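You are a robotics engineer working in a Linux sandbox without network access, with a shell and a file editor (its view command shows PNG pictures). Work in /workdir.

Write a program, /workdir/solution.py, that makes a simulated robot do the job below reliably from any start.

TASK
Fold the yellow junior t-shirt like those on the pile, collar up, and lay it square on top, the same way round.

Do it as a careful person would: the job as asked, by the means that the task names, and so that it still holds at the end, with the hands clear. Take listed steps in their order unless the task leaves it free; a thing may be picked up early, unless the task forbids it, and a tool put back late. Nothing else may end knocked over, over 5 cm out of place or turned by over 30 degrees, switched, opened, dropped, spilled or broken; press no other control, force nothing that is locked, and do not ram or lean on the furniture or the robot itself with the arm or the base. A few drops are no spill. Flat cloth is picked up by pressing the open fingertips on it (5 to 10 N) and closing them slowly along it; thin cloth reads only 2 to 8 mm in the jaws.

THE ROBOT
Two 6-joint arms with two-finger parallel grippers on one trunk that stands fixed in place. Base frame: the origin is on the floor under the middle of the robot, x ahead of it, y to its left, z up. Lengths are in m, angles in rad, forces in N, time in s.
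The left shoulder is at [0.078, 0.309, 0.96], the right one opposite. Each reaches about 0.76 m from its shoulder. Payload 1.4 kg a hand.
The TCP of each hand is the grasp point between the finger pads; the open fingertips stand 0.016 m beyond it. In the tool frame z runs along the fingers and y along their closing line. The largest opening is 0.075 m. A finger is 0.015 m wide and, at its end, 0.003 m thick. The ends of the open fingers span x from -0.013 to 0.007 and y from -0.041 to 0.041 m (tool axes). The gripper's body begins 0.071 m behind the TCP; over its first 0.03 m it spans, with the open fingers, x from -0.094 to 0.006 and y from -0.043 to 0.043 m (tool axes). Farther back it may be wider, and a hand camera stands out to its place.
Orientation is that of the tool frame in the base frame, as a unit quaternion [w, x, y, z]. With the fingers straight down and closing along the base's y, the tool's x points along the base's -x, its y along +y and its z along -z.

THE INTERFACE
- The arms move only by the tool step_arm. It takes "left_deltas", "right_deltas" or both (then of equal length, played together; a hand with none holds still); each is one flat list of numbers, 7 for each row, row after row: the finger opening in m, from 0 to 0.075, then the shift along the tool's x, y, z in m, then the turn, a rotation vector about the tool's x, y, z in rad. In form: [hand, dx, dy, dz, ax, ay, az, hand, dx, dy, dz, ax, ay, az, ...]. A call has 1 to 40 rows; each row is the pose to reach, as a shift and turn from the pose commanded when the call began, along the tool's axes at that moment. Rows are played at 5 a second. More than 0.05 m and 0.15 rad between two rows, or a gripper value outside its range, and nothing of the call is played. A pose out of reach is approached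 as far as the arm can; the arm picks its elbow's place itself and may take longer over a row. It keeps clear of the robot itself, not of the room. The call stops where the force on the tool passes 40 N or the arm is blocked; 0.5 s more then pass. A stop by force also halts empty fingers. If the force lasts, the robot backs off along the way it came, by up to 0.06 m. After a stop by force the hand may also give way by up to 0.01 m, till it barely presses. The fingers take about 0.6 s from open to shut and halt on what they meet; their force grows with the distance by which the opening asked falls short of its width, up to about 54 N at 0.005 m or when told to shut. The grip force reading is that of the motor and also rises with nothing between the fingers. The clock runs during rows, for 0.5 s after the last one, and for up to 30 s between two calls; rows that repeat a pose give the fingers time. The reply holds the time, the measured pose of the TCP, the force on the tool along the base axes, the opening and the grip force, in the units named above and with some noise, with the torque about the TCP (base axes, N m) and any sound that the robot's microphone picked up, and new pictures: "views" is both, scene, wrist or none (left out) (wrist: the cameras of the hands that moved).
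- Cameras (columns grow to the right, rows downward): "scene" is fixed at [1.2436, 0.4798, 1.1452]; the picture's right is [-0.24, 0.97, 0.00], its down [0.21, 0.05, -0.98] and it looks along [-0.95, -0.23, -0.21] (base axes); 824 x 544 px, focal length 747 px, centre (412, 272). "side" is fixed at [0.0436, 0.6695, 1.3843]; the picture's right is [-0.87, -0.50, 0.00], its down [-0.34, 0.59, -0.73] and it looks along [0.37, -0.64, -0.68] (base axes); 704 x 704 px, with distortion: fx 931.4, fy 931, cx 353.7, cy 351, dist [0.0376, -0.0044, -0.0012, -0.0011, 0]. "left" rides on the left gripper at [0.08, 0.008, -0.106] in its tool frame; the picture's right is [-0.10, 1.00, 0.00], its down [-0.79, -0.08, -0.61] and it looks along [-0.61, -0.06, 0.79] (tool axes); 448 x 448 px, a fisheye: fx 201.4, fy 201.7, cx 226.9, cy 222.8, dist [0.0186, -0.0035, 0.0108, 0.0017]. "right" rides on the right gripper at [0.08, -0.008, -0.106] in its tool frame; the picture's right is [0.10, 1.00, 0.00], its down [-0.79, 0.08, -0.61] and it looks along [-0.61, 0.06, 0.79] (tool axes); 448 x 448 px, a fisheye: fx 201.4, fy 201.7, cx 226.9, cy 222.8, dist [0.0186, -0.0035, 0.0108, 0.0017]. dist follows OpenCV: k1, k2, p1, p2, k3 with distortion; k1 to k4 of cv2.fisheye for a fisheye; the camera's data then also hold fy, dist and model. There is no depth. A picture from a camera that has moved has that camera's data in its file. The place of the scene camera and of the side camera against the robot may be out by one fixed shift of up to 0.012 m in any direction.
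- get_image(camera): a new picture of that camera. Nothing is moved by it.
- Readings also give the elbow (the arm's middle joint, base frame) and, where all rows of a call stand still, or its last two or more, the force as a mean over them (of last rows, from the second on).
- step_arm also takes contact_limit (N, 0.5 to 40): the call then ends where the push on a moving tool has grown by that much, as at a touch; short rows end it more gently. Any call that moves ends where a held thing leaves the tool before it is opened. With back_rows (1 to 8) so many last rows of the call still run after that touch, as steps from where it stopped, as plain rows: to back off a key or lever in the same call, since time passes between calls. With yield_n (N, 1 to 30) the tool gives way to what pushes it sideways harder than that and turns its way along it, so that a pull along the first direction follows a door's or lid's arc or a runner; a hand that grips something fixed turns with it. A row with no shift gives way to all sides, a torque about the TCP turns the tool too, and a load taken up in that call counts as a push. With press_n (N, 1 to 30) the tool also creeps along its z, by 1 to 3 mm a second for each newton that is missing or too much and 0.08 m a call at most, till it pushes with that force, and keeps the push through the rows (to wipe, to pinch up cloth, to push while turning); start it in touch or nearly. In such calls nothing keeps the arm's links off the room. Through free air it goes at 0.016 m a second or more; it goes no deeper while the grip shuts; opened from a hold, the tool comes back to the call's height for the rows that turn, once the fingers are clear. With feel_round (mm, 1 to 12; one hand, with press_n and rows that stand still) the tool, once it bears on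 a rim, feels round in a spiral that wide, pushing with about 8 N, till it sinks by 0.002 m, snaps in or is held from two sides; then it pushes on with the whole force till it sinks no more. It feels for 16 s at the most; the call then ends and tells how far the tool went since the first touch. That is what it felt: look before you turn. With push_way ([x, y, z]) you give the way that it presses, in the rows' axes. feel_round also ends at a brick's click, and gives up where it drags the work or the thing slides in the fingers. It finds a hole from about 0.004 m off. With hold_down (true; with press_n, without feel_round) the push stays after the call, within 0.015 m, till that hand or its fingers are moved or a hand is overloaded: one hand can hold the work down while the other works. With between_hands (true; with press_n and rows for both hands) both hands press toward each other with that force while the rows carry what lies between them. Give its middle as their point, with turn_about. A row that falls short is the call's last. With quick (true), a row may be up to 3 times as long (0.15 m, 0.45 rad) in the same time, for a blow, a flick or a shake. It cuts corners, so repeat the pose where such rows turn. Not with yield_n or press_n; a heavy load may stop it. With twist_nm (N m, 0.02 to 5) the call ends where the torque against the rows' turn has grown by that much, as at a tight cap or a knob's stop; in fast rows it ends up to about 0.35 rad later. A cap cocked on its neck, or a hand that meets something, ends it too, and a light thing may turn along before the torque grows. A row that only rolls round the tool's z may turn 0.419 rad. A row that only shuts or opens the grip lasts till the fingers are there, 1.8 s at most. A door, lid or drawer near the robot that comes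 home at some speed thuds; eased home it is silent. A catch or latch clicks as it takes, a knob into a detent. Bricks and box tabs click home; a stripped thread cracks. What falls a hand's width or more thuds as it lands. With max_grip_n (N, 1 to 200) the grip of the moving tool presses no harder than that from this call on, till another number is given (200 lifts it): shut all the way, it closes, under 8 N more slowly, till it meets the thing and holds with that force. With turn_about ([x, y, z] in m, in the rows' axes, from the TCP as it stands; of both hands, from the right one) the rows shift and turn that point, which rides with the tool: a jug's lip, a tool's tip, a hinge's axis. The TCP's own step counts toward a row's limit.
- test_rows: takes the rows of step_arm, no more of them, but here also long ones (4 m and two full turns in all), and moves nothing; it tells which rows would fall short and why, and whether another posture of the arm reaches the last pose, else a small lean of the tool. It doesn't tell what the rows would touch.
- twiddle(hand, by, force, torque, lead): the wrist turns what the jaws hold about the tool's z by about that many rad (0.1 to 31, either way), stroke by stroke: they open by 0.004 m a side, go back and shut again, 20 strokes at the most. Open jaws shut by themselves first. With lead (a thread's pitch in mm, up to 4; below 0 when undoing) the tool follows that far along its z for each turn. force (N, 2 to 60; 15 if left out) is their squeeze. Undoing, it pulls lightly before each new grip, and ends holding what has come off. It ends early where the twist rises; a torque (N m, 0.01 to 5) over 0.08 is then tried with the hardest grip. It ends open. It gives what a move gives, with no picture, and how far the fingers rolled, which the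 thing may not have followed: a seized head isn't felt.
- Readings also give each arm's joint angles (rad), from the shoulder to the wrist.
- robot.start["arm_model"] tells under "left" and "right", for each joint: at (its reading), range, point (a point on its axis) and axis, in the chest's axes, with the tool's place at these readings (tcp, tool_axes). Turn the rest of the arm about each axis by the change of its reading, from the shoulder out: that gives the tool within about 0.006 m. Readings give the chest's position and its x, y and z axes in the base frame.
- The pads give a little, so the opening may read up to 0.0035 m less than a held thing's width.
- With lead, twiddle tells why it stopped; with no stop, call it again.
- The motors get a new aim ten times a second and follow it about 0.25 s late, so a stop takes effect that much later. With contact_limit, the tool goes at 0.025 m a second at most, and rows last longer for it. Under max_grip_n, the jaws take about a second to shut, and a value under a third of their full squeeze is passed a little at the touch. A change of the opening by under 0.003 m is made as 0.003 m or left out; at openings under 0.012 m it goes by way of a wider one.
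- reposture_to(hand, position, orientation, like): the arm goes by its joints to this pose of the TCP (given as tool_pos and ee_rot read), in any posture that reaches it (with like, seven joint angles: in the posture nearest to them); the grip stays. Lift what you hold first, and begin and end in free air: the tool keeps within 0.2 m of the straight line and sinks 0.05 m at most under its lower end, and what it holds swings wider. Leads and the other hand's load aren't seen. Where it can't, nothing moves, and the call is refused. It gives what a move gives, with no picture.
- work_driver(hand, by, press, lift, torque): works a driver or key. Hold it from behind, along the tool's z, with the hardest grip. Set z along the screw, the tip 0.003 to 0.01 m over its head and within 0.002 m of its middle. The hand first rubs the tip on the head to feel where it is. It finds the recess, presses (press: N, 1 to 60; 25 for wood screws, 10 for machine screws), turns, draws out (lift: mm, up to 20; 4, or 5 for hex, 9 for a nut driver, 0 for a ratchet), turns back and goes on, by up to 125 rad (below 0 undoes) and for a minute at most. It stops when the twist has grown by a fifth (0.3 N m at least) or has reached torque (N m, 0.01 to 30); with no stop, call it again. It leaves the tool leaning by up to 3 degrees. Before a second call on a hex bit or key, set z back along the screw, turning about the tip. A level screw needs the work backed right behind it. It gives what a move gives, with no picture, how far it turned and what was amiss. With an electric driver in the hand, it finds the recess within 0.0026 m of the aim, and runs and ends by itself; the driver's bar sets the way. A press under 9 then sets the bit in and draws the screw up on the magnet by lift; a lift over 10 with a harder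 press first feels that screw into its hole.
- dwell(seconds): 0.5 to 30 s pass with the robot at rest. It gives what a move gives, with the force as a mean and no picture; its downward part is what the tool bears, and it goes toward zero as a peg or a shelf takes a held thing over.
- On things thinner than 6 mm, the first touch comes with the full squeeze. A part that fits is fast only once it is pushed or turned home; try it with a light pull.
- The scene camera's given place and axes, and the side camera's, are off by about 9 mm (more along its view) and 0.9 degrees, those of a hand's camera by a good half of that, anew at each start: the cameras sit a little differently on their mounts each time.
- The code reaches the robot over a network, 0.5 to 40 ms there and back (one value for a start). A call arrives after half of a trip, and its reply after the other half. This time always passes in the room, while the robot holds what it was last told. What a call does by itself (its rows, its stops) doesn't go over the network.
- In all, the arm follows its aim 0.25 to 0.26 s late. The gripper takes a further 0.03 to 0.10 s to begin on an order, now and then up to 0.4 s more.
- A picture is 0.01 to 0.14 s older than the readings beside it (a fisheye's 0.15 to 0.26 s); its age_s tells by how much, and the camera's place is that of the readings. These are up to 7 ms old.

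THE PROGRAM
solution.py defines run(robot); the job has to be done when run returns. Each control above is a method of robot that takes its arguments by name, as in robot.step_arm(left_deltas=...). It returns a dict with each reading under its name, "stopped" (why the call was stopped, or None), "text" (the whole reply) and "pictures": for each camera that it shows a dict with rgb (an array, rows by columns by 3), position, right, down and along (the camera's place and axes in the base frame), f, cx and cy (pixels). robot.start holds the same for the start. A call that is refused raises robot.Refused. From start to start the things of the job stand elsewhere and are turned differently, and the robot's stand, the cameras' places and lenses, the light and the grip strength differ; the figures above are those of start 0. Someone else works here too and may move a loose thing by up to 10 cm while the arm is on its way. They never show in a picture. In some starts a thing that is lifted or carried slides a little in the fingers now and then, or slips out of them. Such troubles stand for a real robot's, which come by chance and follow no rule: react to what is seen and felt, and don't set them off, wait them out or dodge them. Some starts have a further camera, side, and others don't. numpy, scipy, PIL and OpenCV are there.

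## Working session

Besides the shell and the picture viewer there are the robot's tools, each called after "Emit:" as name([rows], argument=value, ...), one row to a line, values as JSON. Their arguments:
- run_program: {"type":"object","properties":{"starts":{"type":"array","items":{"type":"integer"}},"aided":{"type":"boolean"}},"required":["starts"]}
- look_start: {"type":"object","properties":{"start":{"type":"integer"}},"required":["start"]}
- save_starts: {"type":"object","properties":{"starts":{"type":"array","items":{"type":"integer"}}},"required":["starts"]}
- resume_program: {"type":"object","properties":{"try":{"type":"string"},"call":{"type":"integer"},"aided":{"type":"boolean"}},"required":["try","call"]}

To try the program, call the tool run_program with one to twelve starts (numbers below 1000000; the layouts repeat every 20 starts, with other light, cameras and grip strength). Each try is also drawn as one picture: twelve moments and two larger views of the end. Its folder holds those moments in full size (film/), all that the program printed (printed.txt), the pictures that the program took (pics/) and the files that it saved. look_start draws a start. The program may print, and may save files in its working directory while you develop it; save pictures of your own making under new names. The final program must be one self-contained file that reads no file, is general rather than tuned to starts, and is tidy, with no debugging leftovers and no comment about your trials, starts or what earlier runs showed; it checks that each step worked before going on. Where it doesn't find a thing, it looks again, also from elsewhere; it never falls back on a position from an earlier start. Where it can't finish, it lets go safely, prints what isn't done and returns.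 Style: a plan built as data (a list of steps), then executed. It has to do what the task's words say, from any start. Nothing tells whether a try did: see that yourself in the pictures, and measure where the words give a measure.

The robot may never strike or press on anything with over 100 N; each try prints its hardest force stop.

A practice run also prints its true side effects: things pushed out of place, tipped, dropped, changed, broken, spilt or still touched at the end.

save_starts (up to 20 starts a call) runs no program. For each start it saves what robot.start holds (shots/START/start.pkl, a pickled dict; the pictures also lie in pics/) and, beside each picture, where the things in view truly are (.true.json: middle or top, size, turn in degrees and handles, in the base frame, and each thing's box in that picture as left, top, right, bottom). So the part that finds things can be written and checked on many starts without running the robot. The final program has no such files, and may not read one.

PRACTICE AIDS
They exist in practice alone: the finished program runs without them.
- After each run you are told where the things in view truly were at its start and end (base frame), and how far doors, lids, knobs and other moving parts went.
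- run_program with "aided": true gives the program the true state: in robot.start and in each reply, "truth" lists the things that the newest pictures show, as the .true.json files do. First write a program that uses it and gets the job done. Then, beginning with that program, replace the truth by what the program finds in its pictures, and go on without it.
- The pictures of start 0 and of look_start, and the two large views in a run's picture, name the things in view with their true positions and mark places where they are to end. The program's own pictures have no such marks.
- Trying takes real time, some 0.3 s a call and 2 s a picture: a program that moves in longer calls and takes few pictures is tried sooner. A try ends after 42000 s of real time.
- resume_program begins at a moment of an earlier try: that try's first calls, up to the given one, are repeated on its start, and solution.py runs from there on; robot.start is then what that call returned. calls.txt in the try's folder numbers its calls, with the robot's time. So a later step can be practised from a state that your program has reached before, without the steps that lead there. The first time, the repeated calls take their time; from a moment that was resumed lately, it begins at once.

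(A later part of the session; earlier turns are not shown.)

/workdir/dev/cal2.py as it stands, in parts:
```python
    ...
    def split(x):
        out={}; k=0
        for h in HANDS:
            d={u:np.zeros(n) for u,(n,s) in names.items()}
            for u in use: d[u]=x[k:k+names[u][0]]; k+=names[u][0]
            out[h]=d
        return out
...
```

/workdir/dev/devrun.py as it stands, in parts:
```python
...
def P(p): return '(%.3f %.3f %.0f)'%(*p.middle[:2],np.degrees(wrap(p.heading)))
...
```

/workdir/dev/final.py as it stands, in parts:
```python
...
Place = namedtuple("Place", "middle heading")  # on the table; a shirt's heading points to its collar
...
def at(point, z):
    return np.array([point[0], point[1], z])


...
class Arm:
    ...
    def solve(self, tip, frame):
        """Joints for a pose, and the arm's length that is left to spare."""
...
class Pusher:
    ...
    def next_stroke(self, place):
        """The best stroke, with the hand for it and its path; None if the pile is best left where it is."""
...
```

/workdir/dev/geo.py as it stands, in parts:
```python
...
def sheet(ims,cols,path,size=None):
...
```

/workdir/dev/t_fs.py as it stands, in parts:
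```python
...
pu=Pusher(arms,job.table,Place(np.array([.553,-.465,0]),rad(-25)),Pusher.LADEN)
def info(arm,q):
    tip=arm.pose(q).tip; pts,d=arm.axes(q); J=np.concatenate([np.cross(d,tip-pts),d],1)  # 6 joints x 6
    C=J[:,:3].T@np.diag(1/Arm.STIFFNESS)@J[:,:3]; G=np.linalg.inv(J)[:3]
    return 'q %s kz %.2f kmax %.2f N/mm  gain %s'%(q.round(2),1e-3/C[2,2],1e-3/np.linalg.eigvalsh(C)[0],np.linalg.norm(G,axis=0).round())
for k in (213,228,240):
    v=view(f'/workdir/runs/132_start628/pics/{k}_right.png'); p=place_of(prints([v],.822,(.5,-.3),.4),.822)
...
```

```bash
cd /workdir/dev; python3 - <<'E'
import re
s=open('t_fs.py').read()
s=s[:s.index('for k in (213,228,240):')]+'''
for p in [(.514,-.448,-30),(.516,-.449,-30),(.505,-.44,-30),(.515,-.454,-28)]:
    p=Place(at(p,0),rad(p[2])); pu.visited=[]
    s,h,(poses,f)=pu.next_stroke(p); print(P(p),s)
    for tip,fr in zip(*poses): print('  ',tip,info(arms[h],arms[h].solve(tip,fr)[0]))
'''
open('t_fs.py','w').write(s)
E
python3 t_fs.py | tail -32; cat > /tmp/g.py <<'E'
import re,glob,numpy as np
R=[]
for f in glob.glob('/workdir/runs/1[012]*/log.txt'):
    L=open(f).read().splitlines(); lev=None
    for i,l in enumerate(L):
        if l.startswith('    level'): lev=float(l.split()[1]); k=i
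        if l.startswith('    how') and lev is not None:
            h=eval(l[8:]); Fs=[np.linalg.norm(eval(x)) for m in L[k-4:i] for x in re.findall(r'F(\[[^\]]*\])',m)]
            hand,p=re.findall(r'([lr]):(\[[^\]]*\])',L[k+1])[0]; p=np.array(eval(p)); r=np.hypot(p[0]-.06,p[1]-(.3 if hand=='l' else -.3))
            R.append((r,h['tilt'],abs(h['cam']),lev*1e3,max(Fs),min(h['al']),min(h['z'])))
R=np.array(R); print(len(R))
for t in np.unique(R[:,1]//7):
  for a,b in ((0,.3),(.3,.36),(.36,.42),(.42,.5),(.5,.8)):
    m=(R[:,1]//7==t)&(R[:,0]>a)&(R[:,0]<=b)
    if m.any(): print('tilt %2d r %.2f n %3d level %.1f+-%.1f max %.0f F med %.0f max %.0f  al min %d'%(R[m,1].mean(),a,m.sum(),R[m,3].mean(),R[m,3].std(),R[m,3].max(),np.median(R[m,4]),R[m,4].max(),R[m,5].min()))
E
python3 /tmp/g.py
```

```text
(0.514 -0.448 -30) Stroke(face=np.int64(0), side=np.float64(-0.012000000000000005), distance=np.float64(0.039999999999999994))
   [ 0.379 -0.396  0.742] q [-0.22  0.4   2.7  -0.51 -0.34  1.75] kz 0.31 kmax 2.59 N/mm  gain [4. 6. 4. 7. 2. 4.]
   [ 0.401 -0.408  0.742] q [-0.25  0.44  2.61 -0.46 -0.33  1.74] kz 0.28 kmax 2.33 N/mm  gain [4. 5. 4. 6. 2. 4.]
   [ 0.411 -0.416  0.744] q [-0.17  0.47  2.47 -0.28 -0.52  1.68] kz 0.28 kmax 1.83 N/mm  gain [4. 5. 4. 6. 2. 4.]
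   [ 0.419 -0.423  0.744] q [-0.19  0.49  2.45 -0.3  -0.5   1.67] kz 0.27 kmax 1.80 N/mm  gain [3. 5. 4. 5. 2. 3.]
   [ 0.428 -0.43   0.744] q [-0.21  0.51  2.42 -0.31 -0.48  1.65] kz 0.26 kmax 1.77 N/mm  gain [3. 5. 4. 5. 2. 3.]
   [ 0.436 -0.436  0.744] q [-0.23  0.53  2.4  -0.32 -0.46  1.64] kz 0.24 kmax 1.75 N/mm  gain [3. 5. 4. 5. 2. 3.]
   [ 0.415 -0.426  0.744] q [-0.22  0.48  2.49 -0.36 -0.47  1.65] kz 0.27 kmax 1.92 N/mm  gain [4. 5. 4. 6. 2. 3.]
(0.516 -0.449 -30) Stroke(face=np.int64(0), side=np.float64(-0.012000000000000005), distance=np.float64(0.039999999999999994))
   [ 0.381 -0.397  0.742] q [-0.22  0.41  2.7  -0.5  -0.34  1.75] kz 0.31 kmax 2.56 N/mm  gain [4. 6. 4. 7. 2. 4.]
   [ 0.403 -0.409  0.742] q [-0.25  0.45  2.6  -0.46 -0.32  1.74] kz 0.28 kmax 2.30 N/mm  gain [4. 5. 4. 6. 2. 4.]
   [ 0.413 -0.417  0.744] q [-0.17  0.48  2.46 -0.28 -0.52  1.68] kz 0.28 kmax 1.81 N/mm  gain [4. 5. 4. 6. 2. 4.]
   [ 0.421 -0.424  0.744] q [-0.19  0.5   2.44 -0.29 -0.5   1.67] kz 0.27 kmax 1.78 N/mm  gain [3. 5. 4. 5. 2. 3.]
   [ 0.43  -0.431  0.744] q [-0.21  0.51  2.41 -0.3  -0.48  1.65] kz 0.25 kmax 1.76 N/mm  gain [3. 5. 4. 5. 2. 3.]
   [ 0.438 -0.437  0.744] q [-0.23  0.53  2.39 -0.31 -0.46  1.64] kz 0.24 kmax 1.73 N/mm  gain [3. 5. 4. 5. 2. 3.]
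   [ 0.417 -0.427  0.744] q [-0.22  0.49  2.48 -0.35 -0.47  1.65] kz 0.26 kmax 1.91 N/mm  gain [4. 5. 4. 5. 2. 3.]
(0.505 -0.440 -30) Stroke(face=np.int64(0), side=np.float64(-0.006000000000000003), distance=np.float64(0.051000000000000004))
   [ 0.383 -0.365  0.742] q [-0.02  0.43  2.7  -0.61 -0.12 -1.11] kz 0.32 kmax 2.34 N/mm  gain [4. 6. 4. 6. 2. 3.]
   [ 0.405 -0.377  0.742] q [-0.07  0.46  2.61 -0.55 -0.09 -1.12] kz 0.29 kmax 2.13 N/mm  gain [4. 5. 4. 6. 2. 3.]
   [ 0.418 -0.386  0.742] q [-0.1   0.48  2.55 -0.52 -0.06 -1.14] kz 0.27 kmax 2.03 N/mm  gain [4. 5. 4. 5. 2. 3.]
   [ 0.427 -0.394  0.744] q [-0.24  0.48  2.55 -0.56  0.2  -1.23] kz 0.25 kmax 2.19 N/mm  gain [4. 5. 4. 5. 2. 3.]
   [ 0.438 -0.401  0.744] q [-0.27  0.5   2.49 -0.52  0.22 -1.24] kz 0.24 kmax 2.08 N/mm  gain [3. 5. 4. 5. 2. 3.]
   [ 0.449 -0.408  0.744] q [-0.28  0.53  2.44 -0.48  0.24 -1.24] kz 0.23 kmax 1.97 N/mm  gain [3. 5. 4. 5. 2. 3.]
   [ 0.429 -0.397  0.744] q [-0.27  0.48  2.54 -0.54  0.23 -1.24] kz 0.25 kmax 2.16 N/mm  gain [4. 5. 4. 5. 2. 3.]
(0.515 -0.454 -28) Stroke(face=np.int64(0), side=np.float64(-0.006000000000000003), distance=np.float64(0.039999999999999994))
   [ 0.381 -0.401  0.744] q [-0.13  0.41  2.61 -0.34 -0.53  1.7 ] kz 0.32 kmax 2.19 N/mm  gain [4. 5. 4. 6. 2. 4.]
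   [ 0.403 -0.413  0.744] q [-0.16  0.46  2.52 -0.31 -0.52  1.68] kz 0.29 kmax 1.94 N/mm  gain [4. 5. 4. 6. 2. 4.]
   [ 0.414 -0.42   0.744] q [-0.18  0.48  2.48 -0.31 -0.51  1.67] kz 0.27 kmax 1.86 N/mm  gain [4. 5. 4. 6. 2. 4.]
   [ 0.423 -0.425  0.744] q [-0.2   0.5   2.44 -0.31 -0.49  1.66] kz 0.26 kmax 1.80 N/mm  gain [3. 5. 4. 5. 2. 3.]
   [ 0.431 -0.43   0.744] q [-0.21  0.52  2.41 -0.3  -0.48  1.65] kz 0.25 kmax 1.75 N/mm  gain [3. 5. 4. 5. 2. 3.]
   [ 0.44  -0.436  0.744] q [-0.23  0.54  2.38 -0.3  -0.47  1.64] kz 0.24 kmax 1.71 N/mm  gain [3. 4. 4. 5. 2. 3.]
   [ 0.419 -0.426  0.744] q [-0.21  0.49  2.47 -0.34 -0.48  1.65] kz 0.26 kmax 1.88 N/mm  gain [4. 5. 4. 5. 2. 3.]
637
tilt  8 r 0.00 n   4 level -0.8+-0.5 max -0 F med 8 max 9  al min -2
tilt  8 r 0.30 n  29 level 0.8+-3.0 max 8 F med 7 max 9  al min -2
tilt  8 r 0.36 n  20 level 3.2+-3.4 max 7 F med 6 max 8  al min -2
tilt  8 r 0.42 n  48 level 2.3+-3.9 max 8 F med 9 max 13  al min -8
tilt  8 r 0.50 n  72 level 1.1+-3.0 max 8 F med 10 max 13  al min -4
tilt 14 r 0.00 n  15 level 5.7+-2.5 max 12 F med 8 max 17  al min -2
tilt 14 r 0.30 n  47 level 5.2+-2.1 max 13 F med 7 max 20  al min -2
tilt 14 r 0.36 n  32 level 3.7+-2.2 max 8 F med 7 max 10  al min -3
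tilt 14 r 0.42 n  58 level 2.7+-2.6 max 8 F med 9 max 13  al min -7
tilt 14 r 0.50 n 187 level 0.4+-2.7 max 8 F med 10 max 14  al min -10
tilt 21 r 0.00 n   2 level 7.1+-1.3 max 8 F med 10 max 13  al min -1
tilt 21 r 0.30 n   6 level 5.0+-1.6 max 7 F med 6 max 10  al min -1
tilt 21 r 0.36 n  11 level -1.1+-2.8 max 4 F med 7 max 11  al min -1
tilt 21 r 0.42 n   4 level 1.1+-0.6 max 2 F med 9 max 12  al min -2
tilt 21 r 0.50 n  11 level -0.3+-2.6 max 4 F med 10 max 12  al min -2
tilt 28 r 0.00 n   2 level 7.2+-0.4 max 8 F med 14 max 14  al min -1
tilt 28 r 0.36 n   1 level -2.9+-0.0 max -3 F med 11 max 11  al min 0
tilt 28 r 0.42 n  12 level 1.6+-3.2 max 7 F med 9 max 13  al min -2
tilt 28 r 0.50 n   9 level -1.2+-1.8 max 2 F med 8 max 10  al min -1
tilt 35 r 0.00 n   1 level 6.3+-0.0 max 6 F med 11 max 11  al min -2
tilt 35 r 0.30 n  16 level 5.4+-2.3 max 11 F med 16 max 29  al min -23
tilt 35 r 0.36 n   1 level 6.4+-0.0 max 6 F med 9 max 9  al min -1
tilt 35 r 0.42 n  11 level 1.5+-2.8 max 5 F med 10 max 12  al min -2
tilt 35 r 0.50 n  33 level 1.3+-2.3 max 6 F med 9 max 12  al min -2
tilt 43 r 0.50 n   5 level 2.0+-2.4 max 7 F med 12 max 13  al min -2
```

```bash
cd /workdir; rm -f v/s.png; cd dev; python3 stage.py half 480 132
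```

```text
(no output)
```

View /workdir/v/s.png

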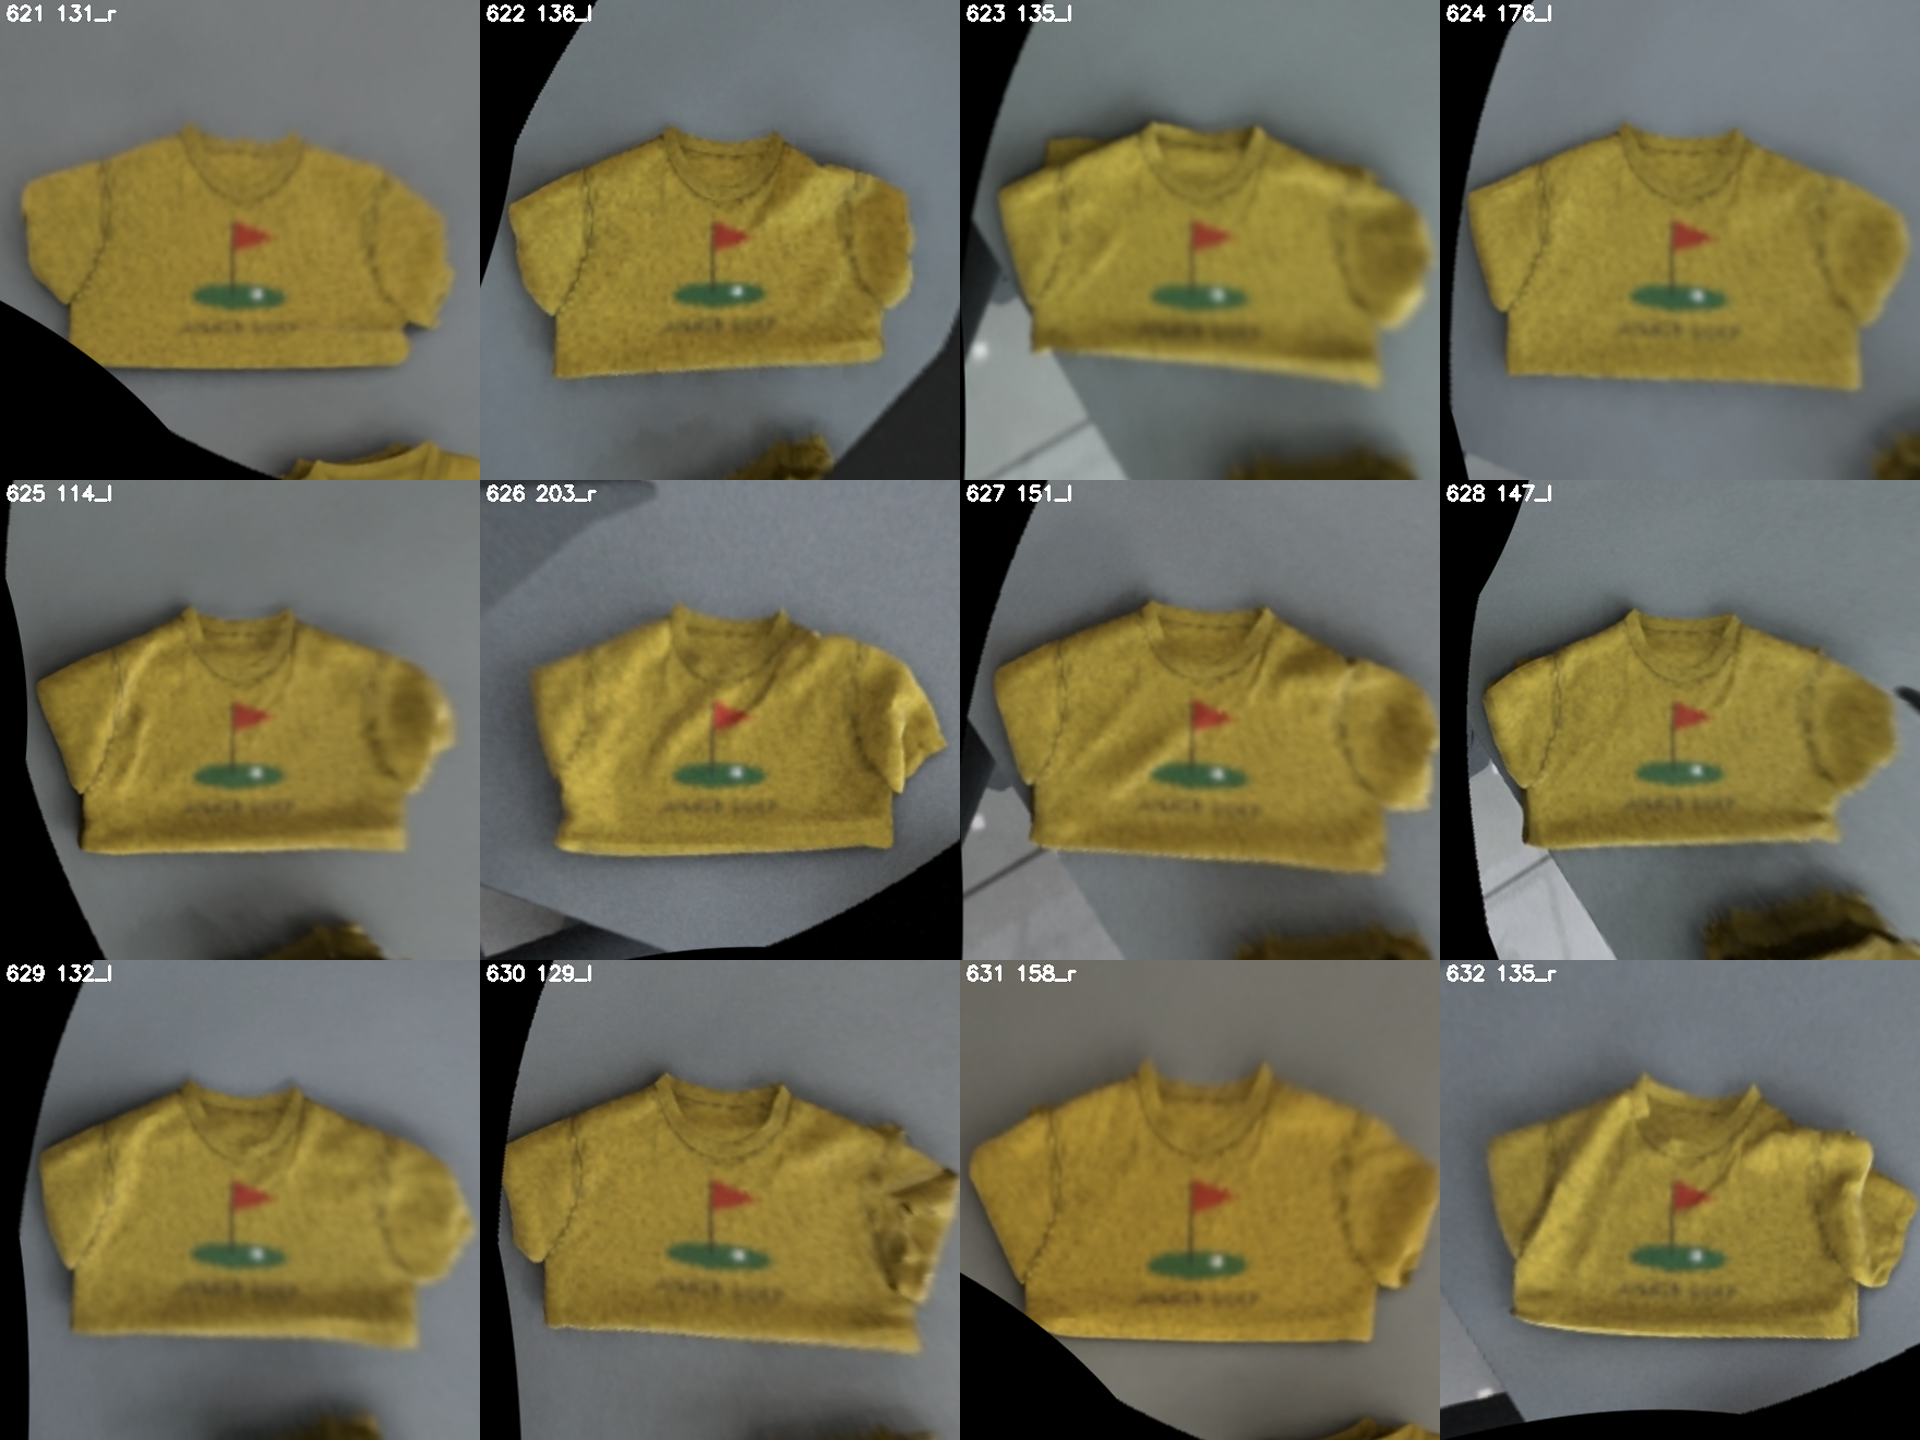

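```bash
cd /workdir; cat > solution.py <<'E'
import numpy as np
from scipy.spatial.transform import Rotation
def show(r,tag):
    print(tag,*[np.round(r['right_'+k],4).tolist() for k in ('tool_pos','ee_rot','force','torque','joint angles')],r.get('stopped'))
def run(robot):
    r=robot.start; show(r,'start')
    for c in ('right','left','scene','side'):
        try: robot.get_image(camera=c)
        except Exception as e: print(c,e)
    w,x,y,z=r['right_ee_rot']; F=Rotation.from_quat([x,y,z,w]).as_matrix()
    for k in range(10):
        r=robot.step_arm(right_deltas=[0.002,*(np.array([0,0,.004])@F).tolist(),0,0,0]); show(r,'up %d'%(4*k+4))
    robot.get_image(camera='right')
E
```

```text
(no output)
```

Emit:
resume_program(try="132_start628", call=204)

```text
start 628: the program ran to its end; ended at 477 s after 15 calls; force stops 1, the hardest at 44 N; side effects: none; picture: runs/133_start628/film.png
truly, at the start (base frame, m): yellow junior t-shirt middle [0.572, -0.162, 0.77], its own corners (two of the hem, then the upper outer ends) [[0.536, -0.16, 0.742], [0.575, -0.186, 0.742], [0.602, -0.248, 0.741], [0.578, -0.066, 0.741]], the middle of its top edge [0.637, -0.153, 0.741], 21% lying open; folded yellow t-shirt middle [0.553, -0.465, 0.792], turned -115.0 degrees; folded yellow t-shirt middle [0.55, -0.461, 0.771], turned -114.0 degrees; folded yellow t-shirt middle [0.553, -0.468, 0.75], turned -117.0 degrees
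truly, at the end (base frame, m): yellow junior t-shirt middle [0.507, -0.443, 0.813], its own corners (two of the hem, then the upper outer ends) [[0.579, -0.464, 0.804], [0.561, -0.514, 0.804], [0.531, -0.437, 0.803], [0.523, -0.493, 0.812]], the middle of its top edge [0.616, -0.496, 0.804], 31% lying open; folded yellow t-shirt middle [0.517, -0.439, 0.771], turned -118.0 degrees; folded yellow t-shirt middle [0.52, -0.443, 0.792], turned -119.0 degrees; folded yellow t-shirt middle [0.52, -0.445, 0.75], turned -118.0 degrees
start [0.42, -0.3347, 0.7714] [0.322, -0.496, 0.782, -0.197] [-3.0, -0.9, 0.9] [-0.04, 0.05, 0.01] [0.012, 0.443, 0.0, 2.649, -0.728, 1.567, -1.117] None
up 4 [0.4195, -0.3346, 0.7714] [0.321, -0.496, 0.782, -0.197] [-0.1, -1.1, -1.2] [-0.05, 0.0, -0.01] [0.012, 0.442, 0.0, 2.649, -0.723, 1.567, -1.117] None
up 8 [0.4193, -0.3346, 0.774] [0.321, -0.497, 0.782, -0.196] [0.6, -0.3, -2.0] [-0.05, -0.03, 0.02] [0.012, 0.426, 0.0, 2.649, -0.705, 1.567, -1.117] None
up 12 [0.4197, -0.3343, 0.7777] [0.321, -0.496, 0.782, -0.197] [-0.3, -0.9, -2.9] [-0.07, -0.04, 0.02] [0.012, 0.407, 0.0, 2.649, -0.688, 1.567, -1.117] None
up 16 [0.4193, -0.3343, 0.7817] [0.321, -0.496, 0.782, -0.197] [0.5, -1.3, -1.7] [-0.07, -0.02, 0.03] [0.012, 0.386, 0.0, 2.649, -0.665, 1.567, -1.117] None
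up 20 [0.4194, -0.335, 0.7863] [0.322, -0.496, 0.782, -0.197] [-0.6, -0.4, -3.7] [-0.06, -0.09, -0.04] [0.01, 0.363, 0.0, 2.649, -0.644, 1.566, -1.119] None
up 24 [0.4188, -0.3355, 0.7893] [0.32, -0.496, 0.783, -0.196] [-1.0, 0.4, -4.5] [-0.06, -0.07, -0.04] [0.009, 0.344, 0.0, 2.648, -0.62, 1.566, -1.119] None
up 28 [0.419, -0.3341, 0.7933] [0.321, -0.497, 0.782, -0.195] [-1.1, 0.1, -3.0] [-0.04, -0.06, 0.05] [0.012, 0.323, 0.0, 2.646, -0.597, 1.566, -1.117] None
up 32 [0.4187, -0.3347, 0.7976] [0.321, -0.496, 0.783, -0.195] [0.3, -0.7, -4.7] [-0.05, -0.07, -0.01] [0.01, 0.3, 0.0, 2.646, -0.574, 1.566, -1.117] None
up 36 [0.4182, -0.3344, 0.8011] [0.321, -0.497, 0.782, -0.195] [1.3, -0.4, -4.9] [-0.02, -0.07, 0.04] [0.012, 0.279, 0.0, 2.646, -0.553, 1.566, -1.117] None
up 40 [0.418, -0.3346, 0.8053] [0.32, -0.496, 0.783, -0.196] [0.3, 0.1, -2.7] [-0.03, -0.09, -0.01] [0.012, 0.26, 0.0, 2.642, -0.531, 1.566, -1.117] None
```

```bash
cd /workdir; cp solution.py dev/probe.py; cp dev/final_131.py solution.py; ls runs/133*/ runs/133*/pics
```

```text
runs/133_start628/:
calls.txt
film
film.png
pics
printed.txt
solution.py

runs/133_start628/pics:
245_right.json
245_right.png
246_left.json
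246_left.png
247_scene.json
247_scene.png
248_side.json
248_side.png
259_right.json
259_right.png
```

```bash
cd /workdir; cmp solution.py dev/final_131.py && echo "solution = final_131"; rm -f v/s.png; cd dev; python3 - <<'E'
import geo,numpy as np,glob
from PIL import Image
ims=[np.array(Image.open(f).convert('RGB')) for f in sorted(glob.glob('/workdir/runs/133_start628/pics/24*.png'))]
geo.sheet(ims,2,'/workdir/v/s.png',800)
E
```

```text
solution = final_131
```

View /workdir/v/s.png

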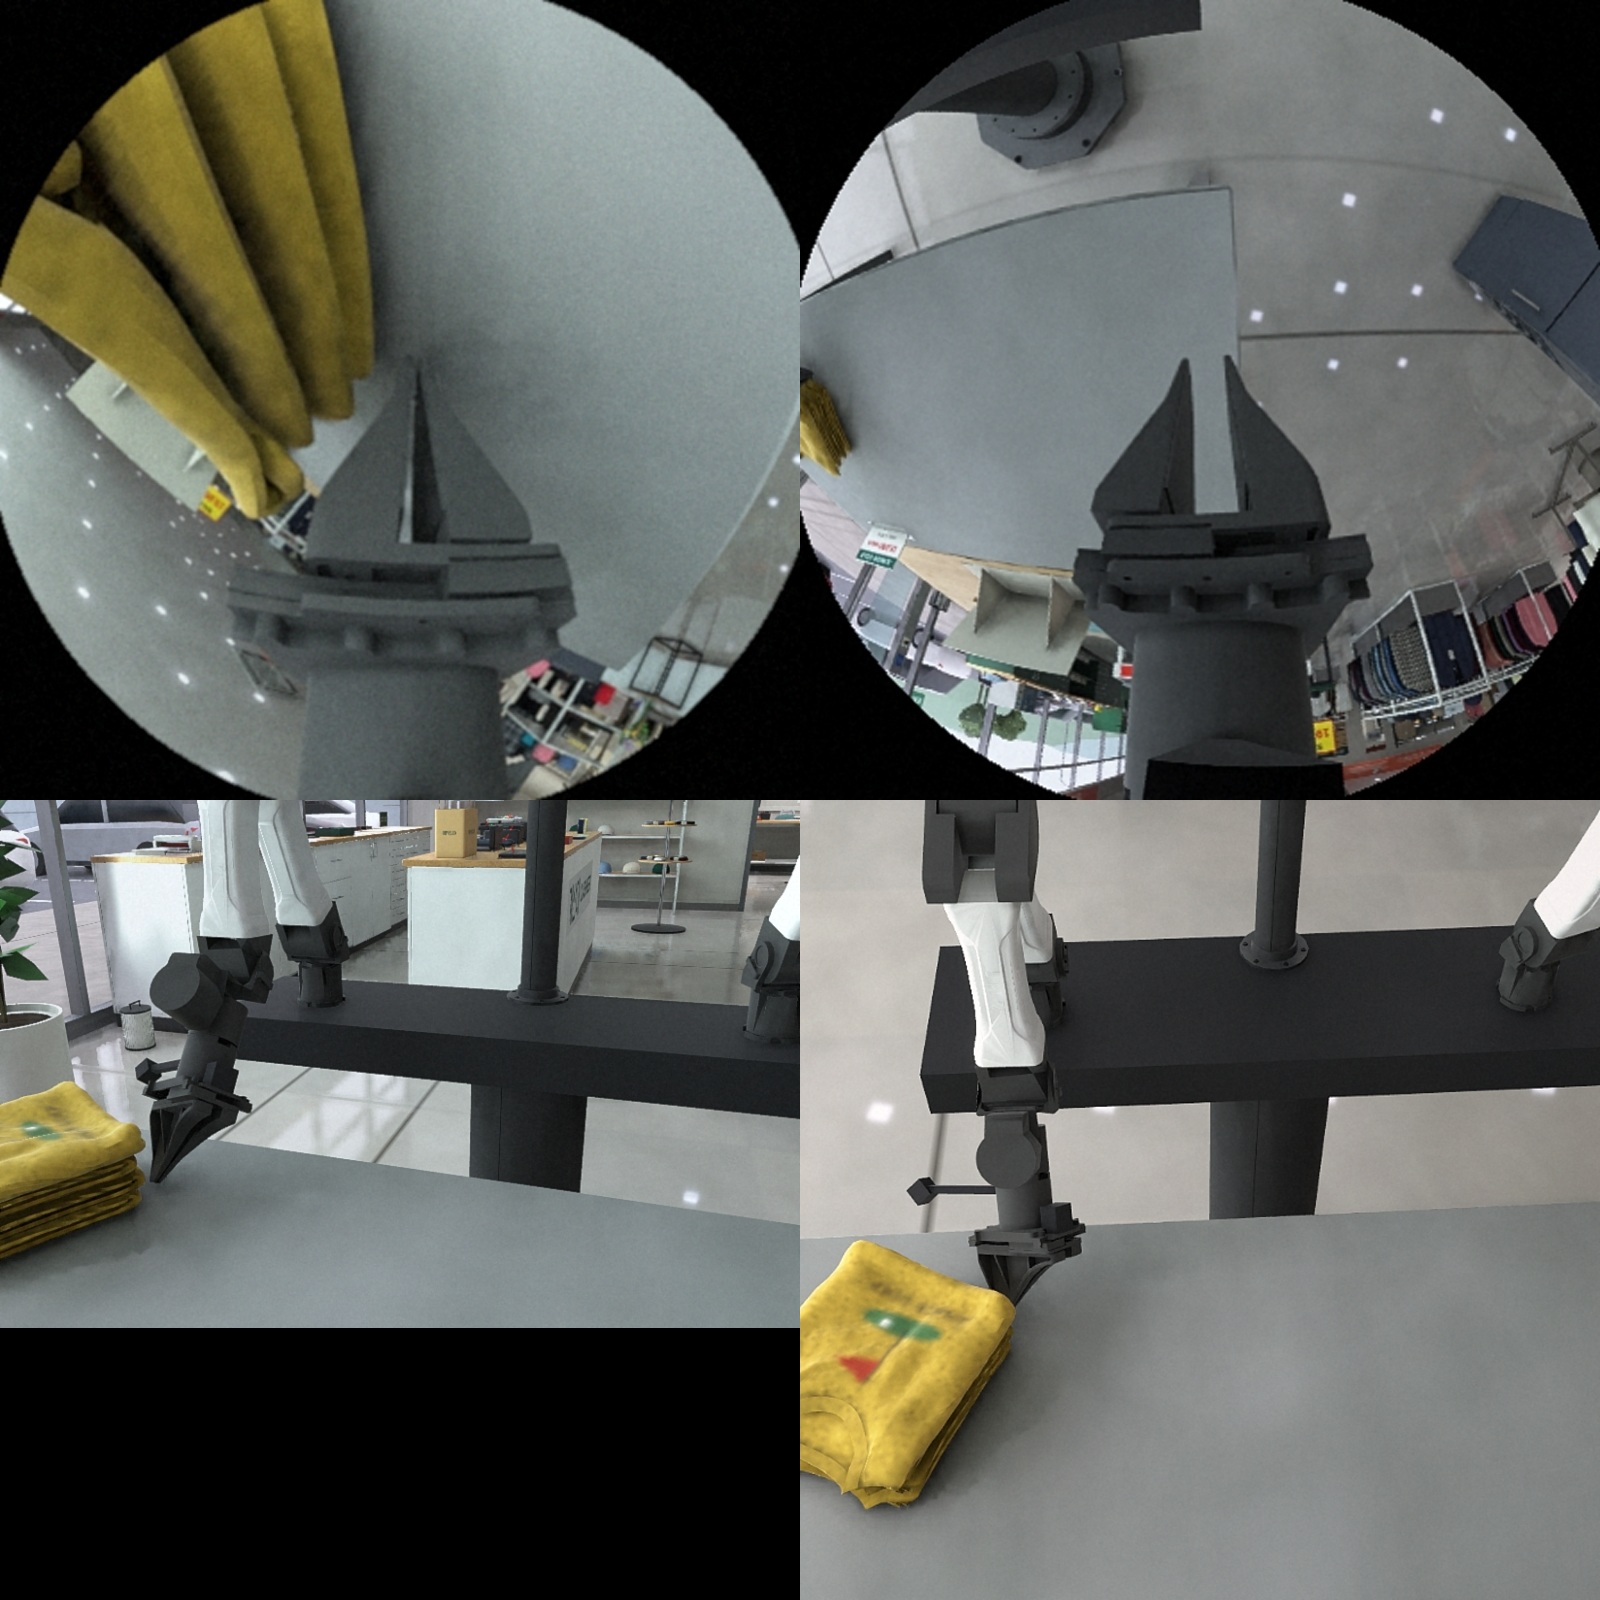

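```bash
cd /workdir; cmp solution.py dev/final_131.py && echo same; python3 -m py_compile solution.py && echo compiles; wc -l solution.py; grep -nE "open\(|imwrite|pickle|np\.(load|save)|truth|\.save\(|TODO|debug" solution.py | head; grep -nE "^(import|from) " solution.py; tail -70 solution.py
```

```text
same
compiles
1821 solution.py
2:import re
3:from collections import namedtuple
4:from contextlib import suppress
6:import cv2
7:import numpy as np
8:from numpy import radians as rad
9:from scipy import ndimage
10:from scipy.optimize import least_squares, minimize
11:from scipy.spatial import ConvexHull
12:from scipy.spatial.transform import Rotation
            self.find_shirt(0.2)
            berth = (0.03, 60) if self.shirt.area < HEAP else (0.01, 10)  # a brushed heap would hide its cuff
            pusher = Pusher(self.arms, self.table, site, Pusher.BARE, Obstacle(self.shirt.outline(), *berth))
            for reluctance in (Pusher.DRAGGING, 0.2):
                goal = pusher.drag_goal(self.pile, reluctance)
                for _ in range(6):
                    if length(goal - self.pile.middle) > 0.025:
                        self.drag_pile(goal)
                self.push_pile(pusher)
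            self.check_pile(site, 0.045 + 0.015 * self.failures)

    def room_to_spread(self):
        if self.waiting_site:
            self.slide_pile(waiting=True)

    def room_to_fold(self):
        self.slide_pile(waiting=True)

    def fetch_pile(self):
        self.slide_pile(waiting=False)

    def return_pile(self):
        if self.home:
            self.find_pile()
            self.push_pile(self.way_back if self.top_print else Pusher(self.arms, self.table, self.home, Pusher.BARE))
            self.check_pile(self.home, 0.04)


# ---------------------------------------------------------------- the plan

Step = namedtuple("Step", "name action tries")
PLAN = [
    Step("find the pile and the loose shirt", Job.survey, 3),
    Step("make room to spread the shirt", Job.room_to_spread, 3),
    Step("open the shirt out", Job.open_out, 4),
    Step("spread the shirt flat", Job.spread, 4),
    Step("make room to fold it", Job.room_to_fold, 3),
    Step("fold the shirt in half", Job.fold_in_half, 4),
    Step("have all of it on the table", Job.draw_onto_table, 2),
    Step("have the pile where both hands reach it", Job.fetch_pile, 3),
    Step("fold its sides under and lay it on the pile", Job.fold_onto_pile, 4),
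    Step("pat the folded shirt even", Job.pat_down, 2),
    Step("slide the pile back to its place", Job.return_pile, 3),
]
ANEW, TIDY_UP = 1, len(PLAN) - 1  # the steps to go on with when the shirt is crumpled, and when a step is given up


def run(robot):
    job = Job(robot)
    failures, undone = dict.fromkeys(PLAN, 0), []
    number = 0
    while number < len(PLAN):
        step = PLAN[number]
        job.failures = failures[step]
        try:
            step.action(job)
            number += 1
        except (Setback, robot.Refused) as setback:
            print(f"Could not {step.name}: {setback}")
            failures[step] += 1
            if failures[step] == step.tries:
                undone += PLAN[number:max(TIDY_UP, number + 1)]
                number = max(TIDY_UP, number + 1)
            elif isinstance(setback, Crumpled):
                number = ANEW
            try:
                job.free_hands()
            except (Setback, robot.Refused) as trouble:
                print(f"Could not lay the shirt down: {trouble}")
    print("Not done: " + "; ".join(step.name for step in undone) if undone else "The shirt lies folded on the pile.")
```

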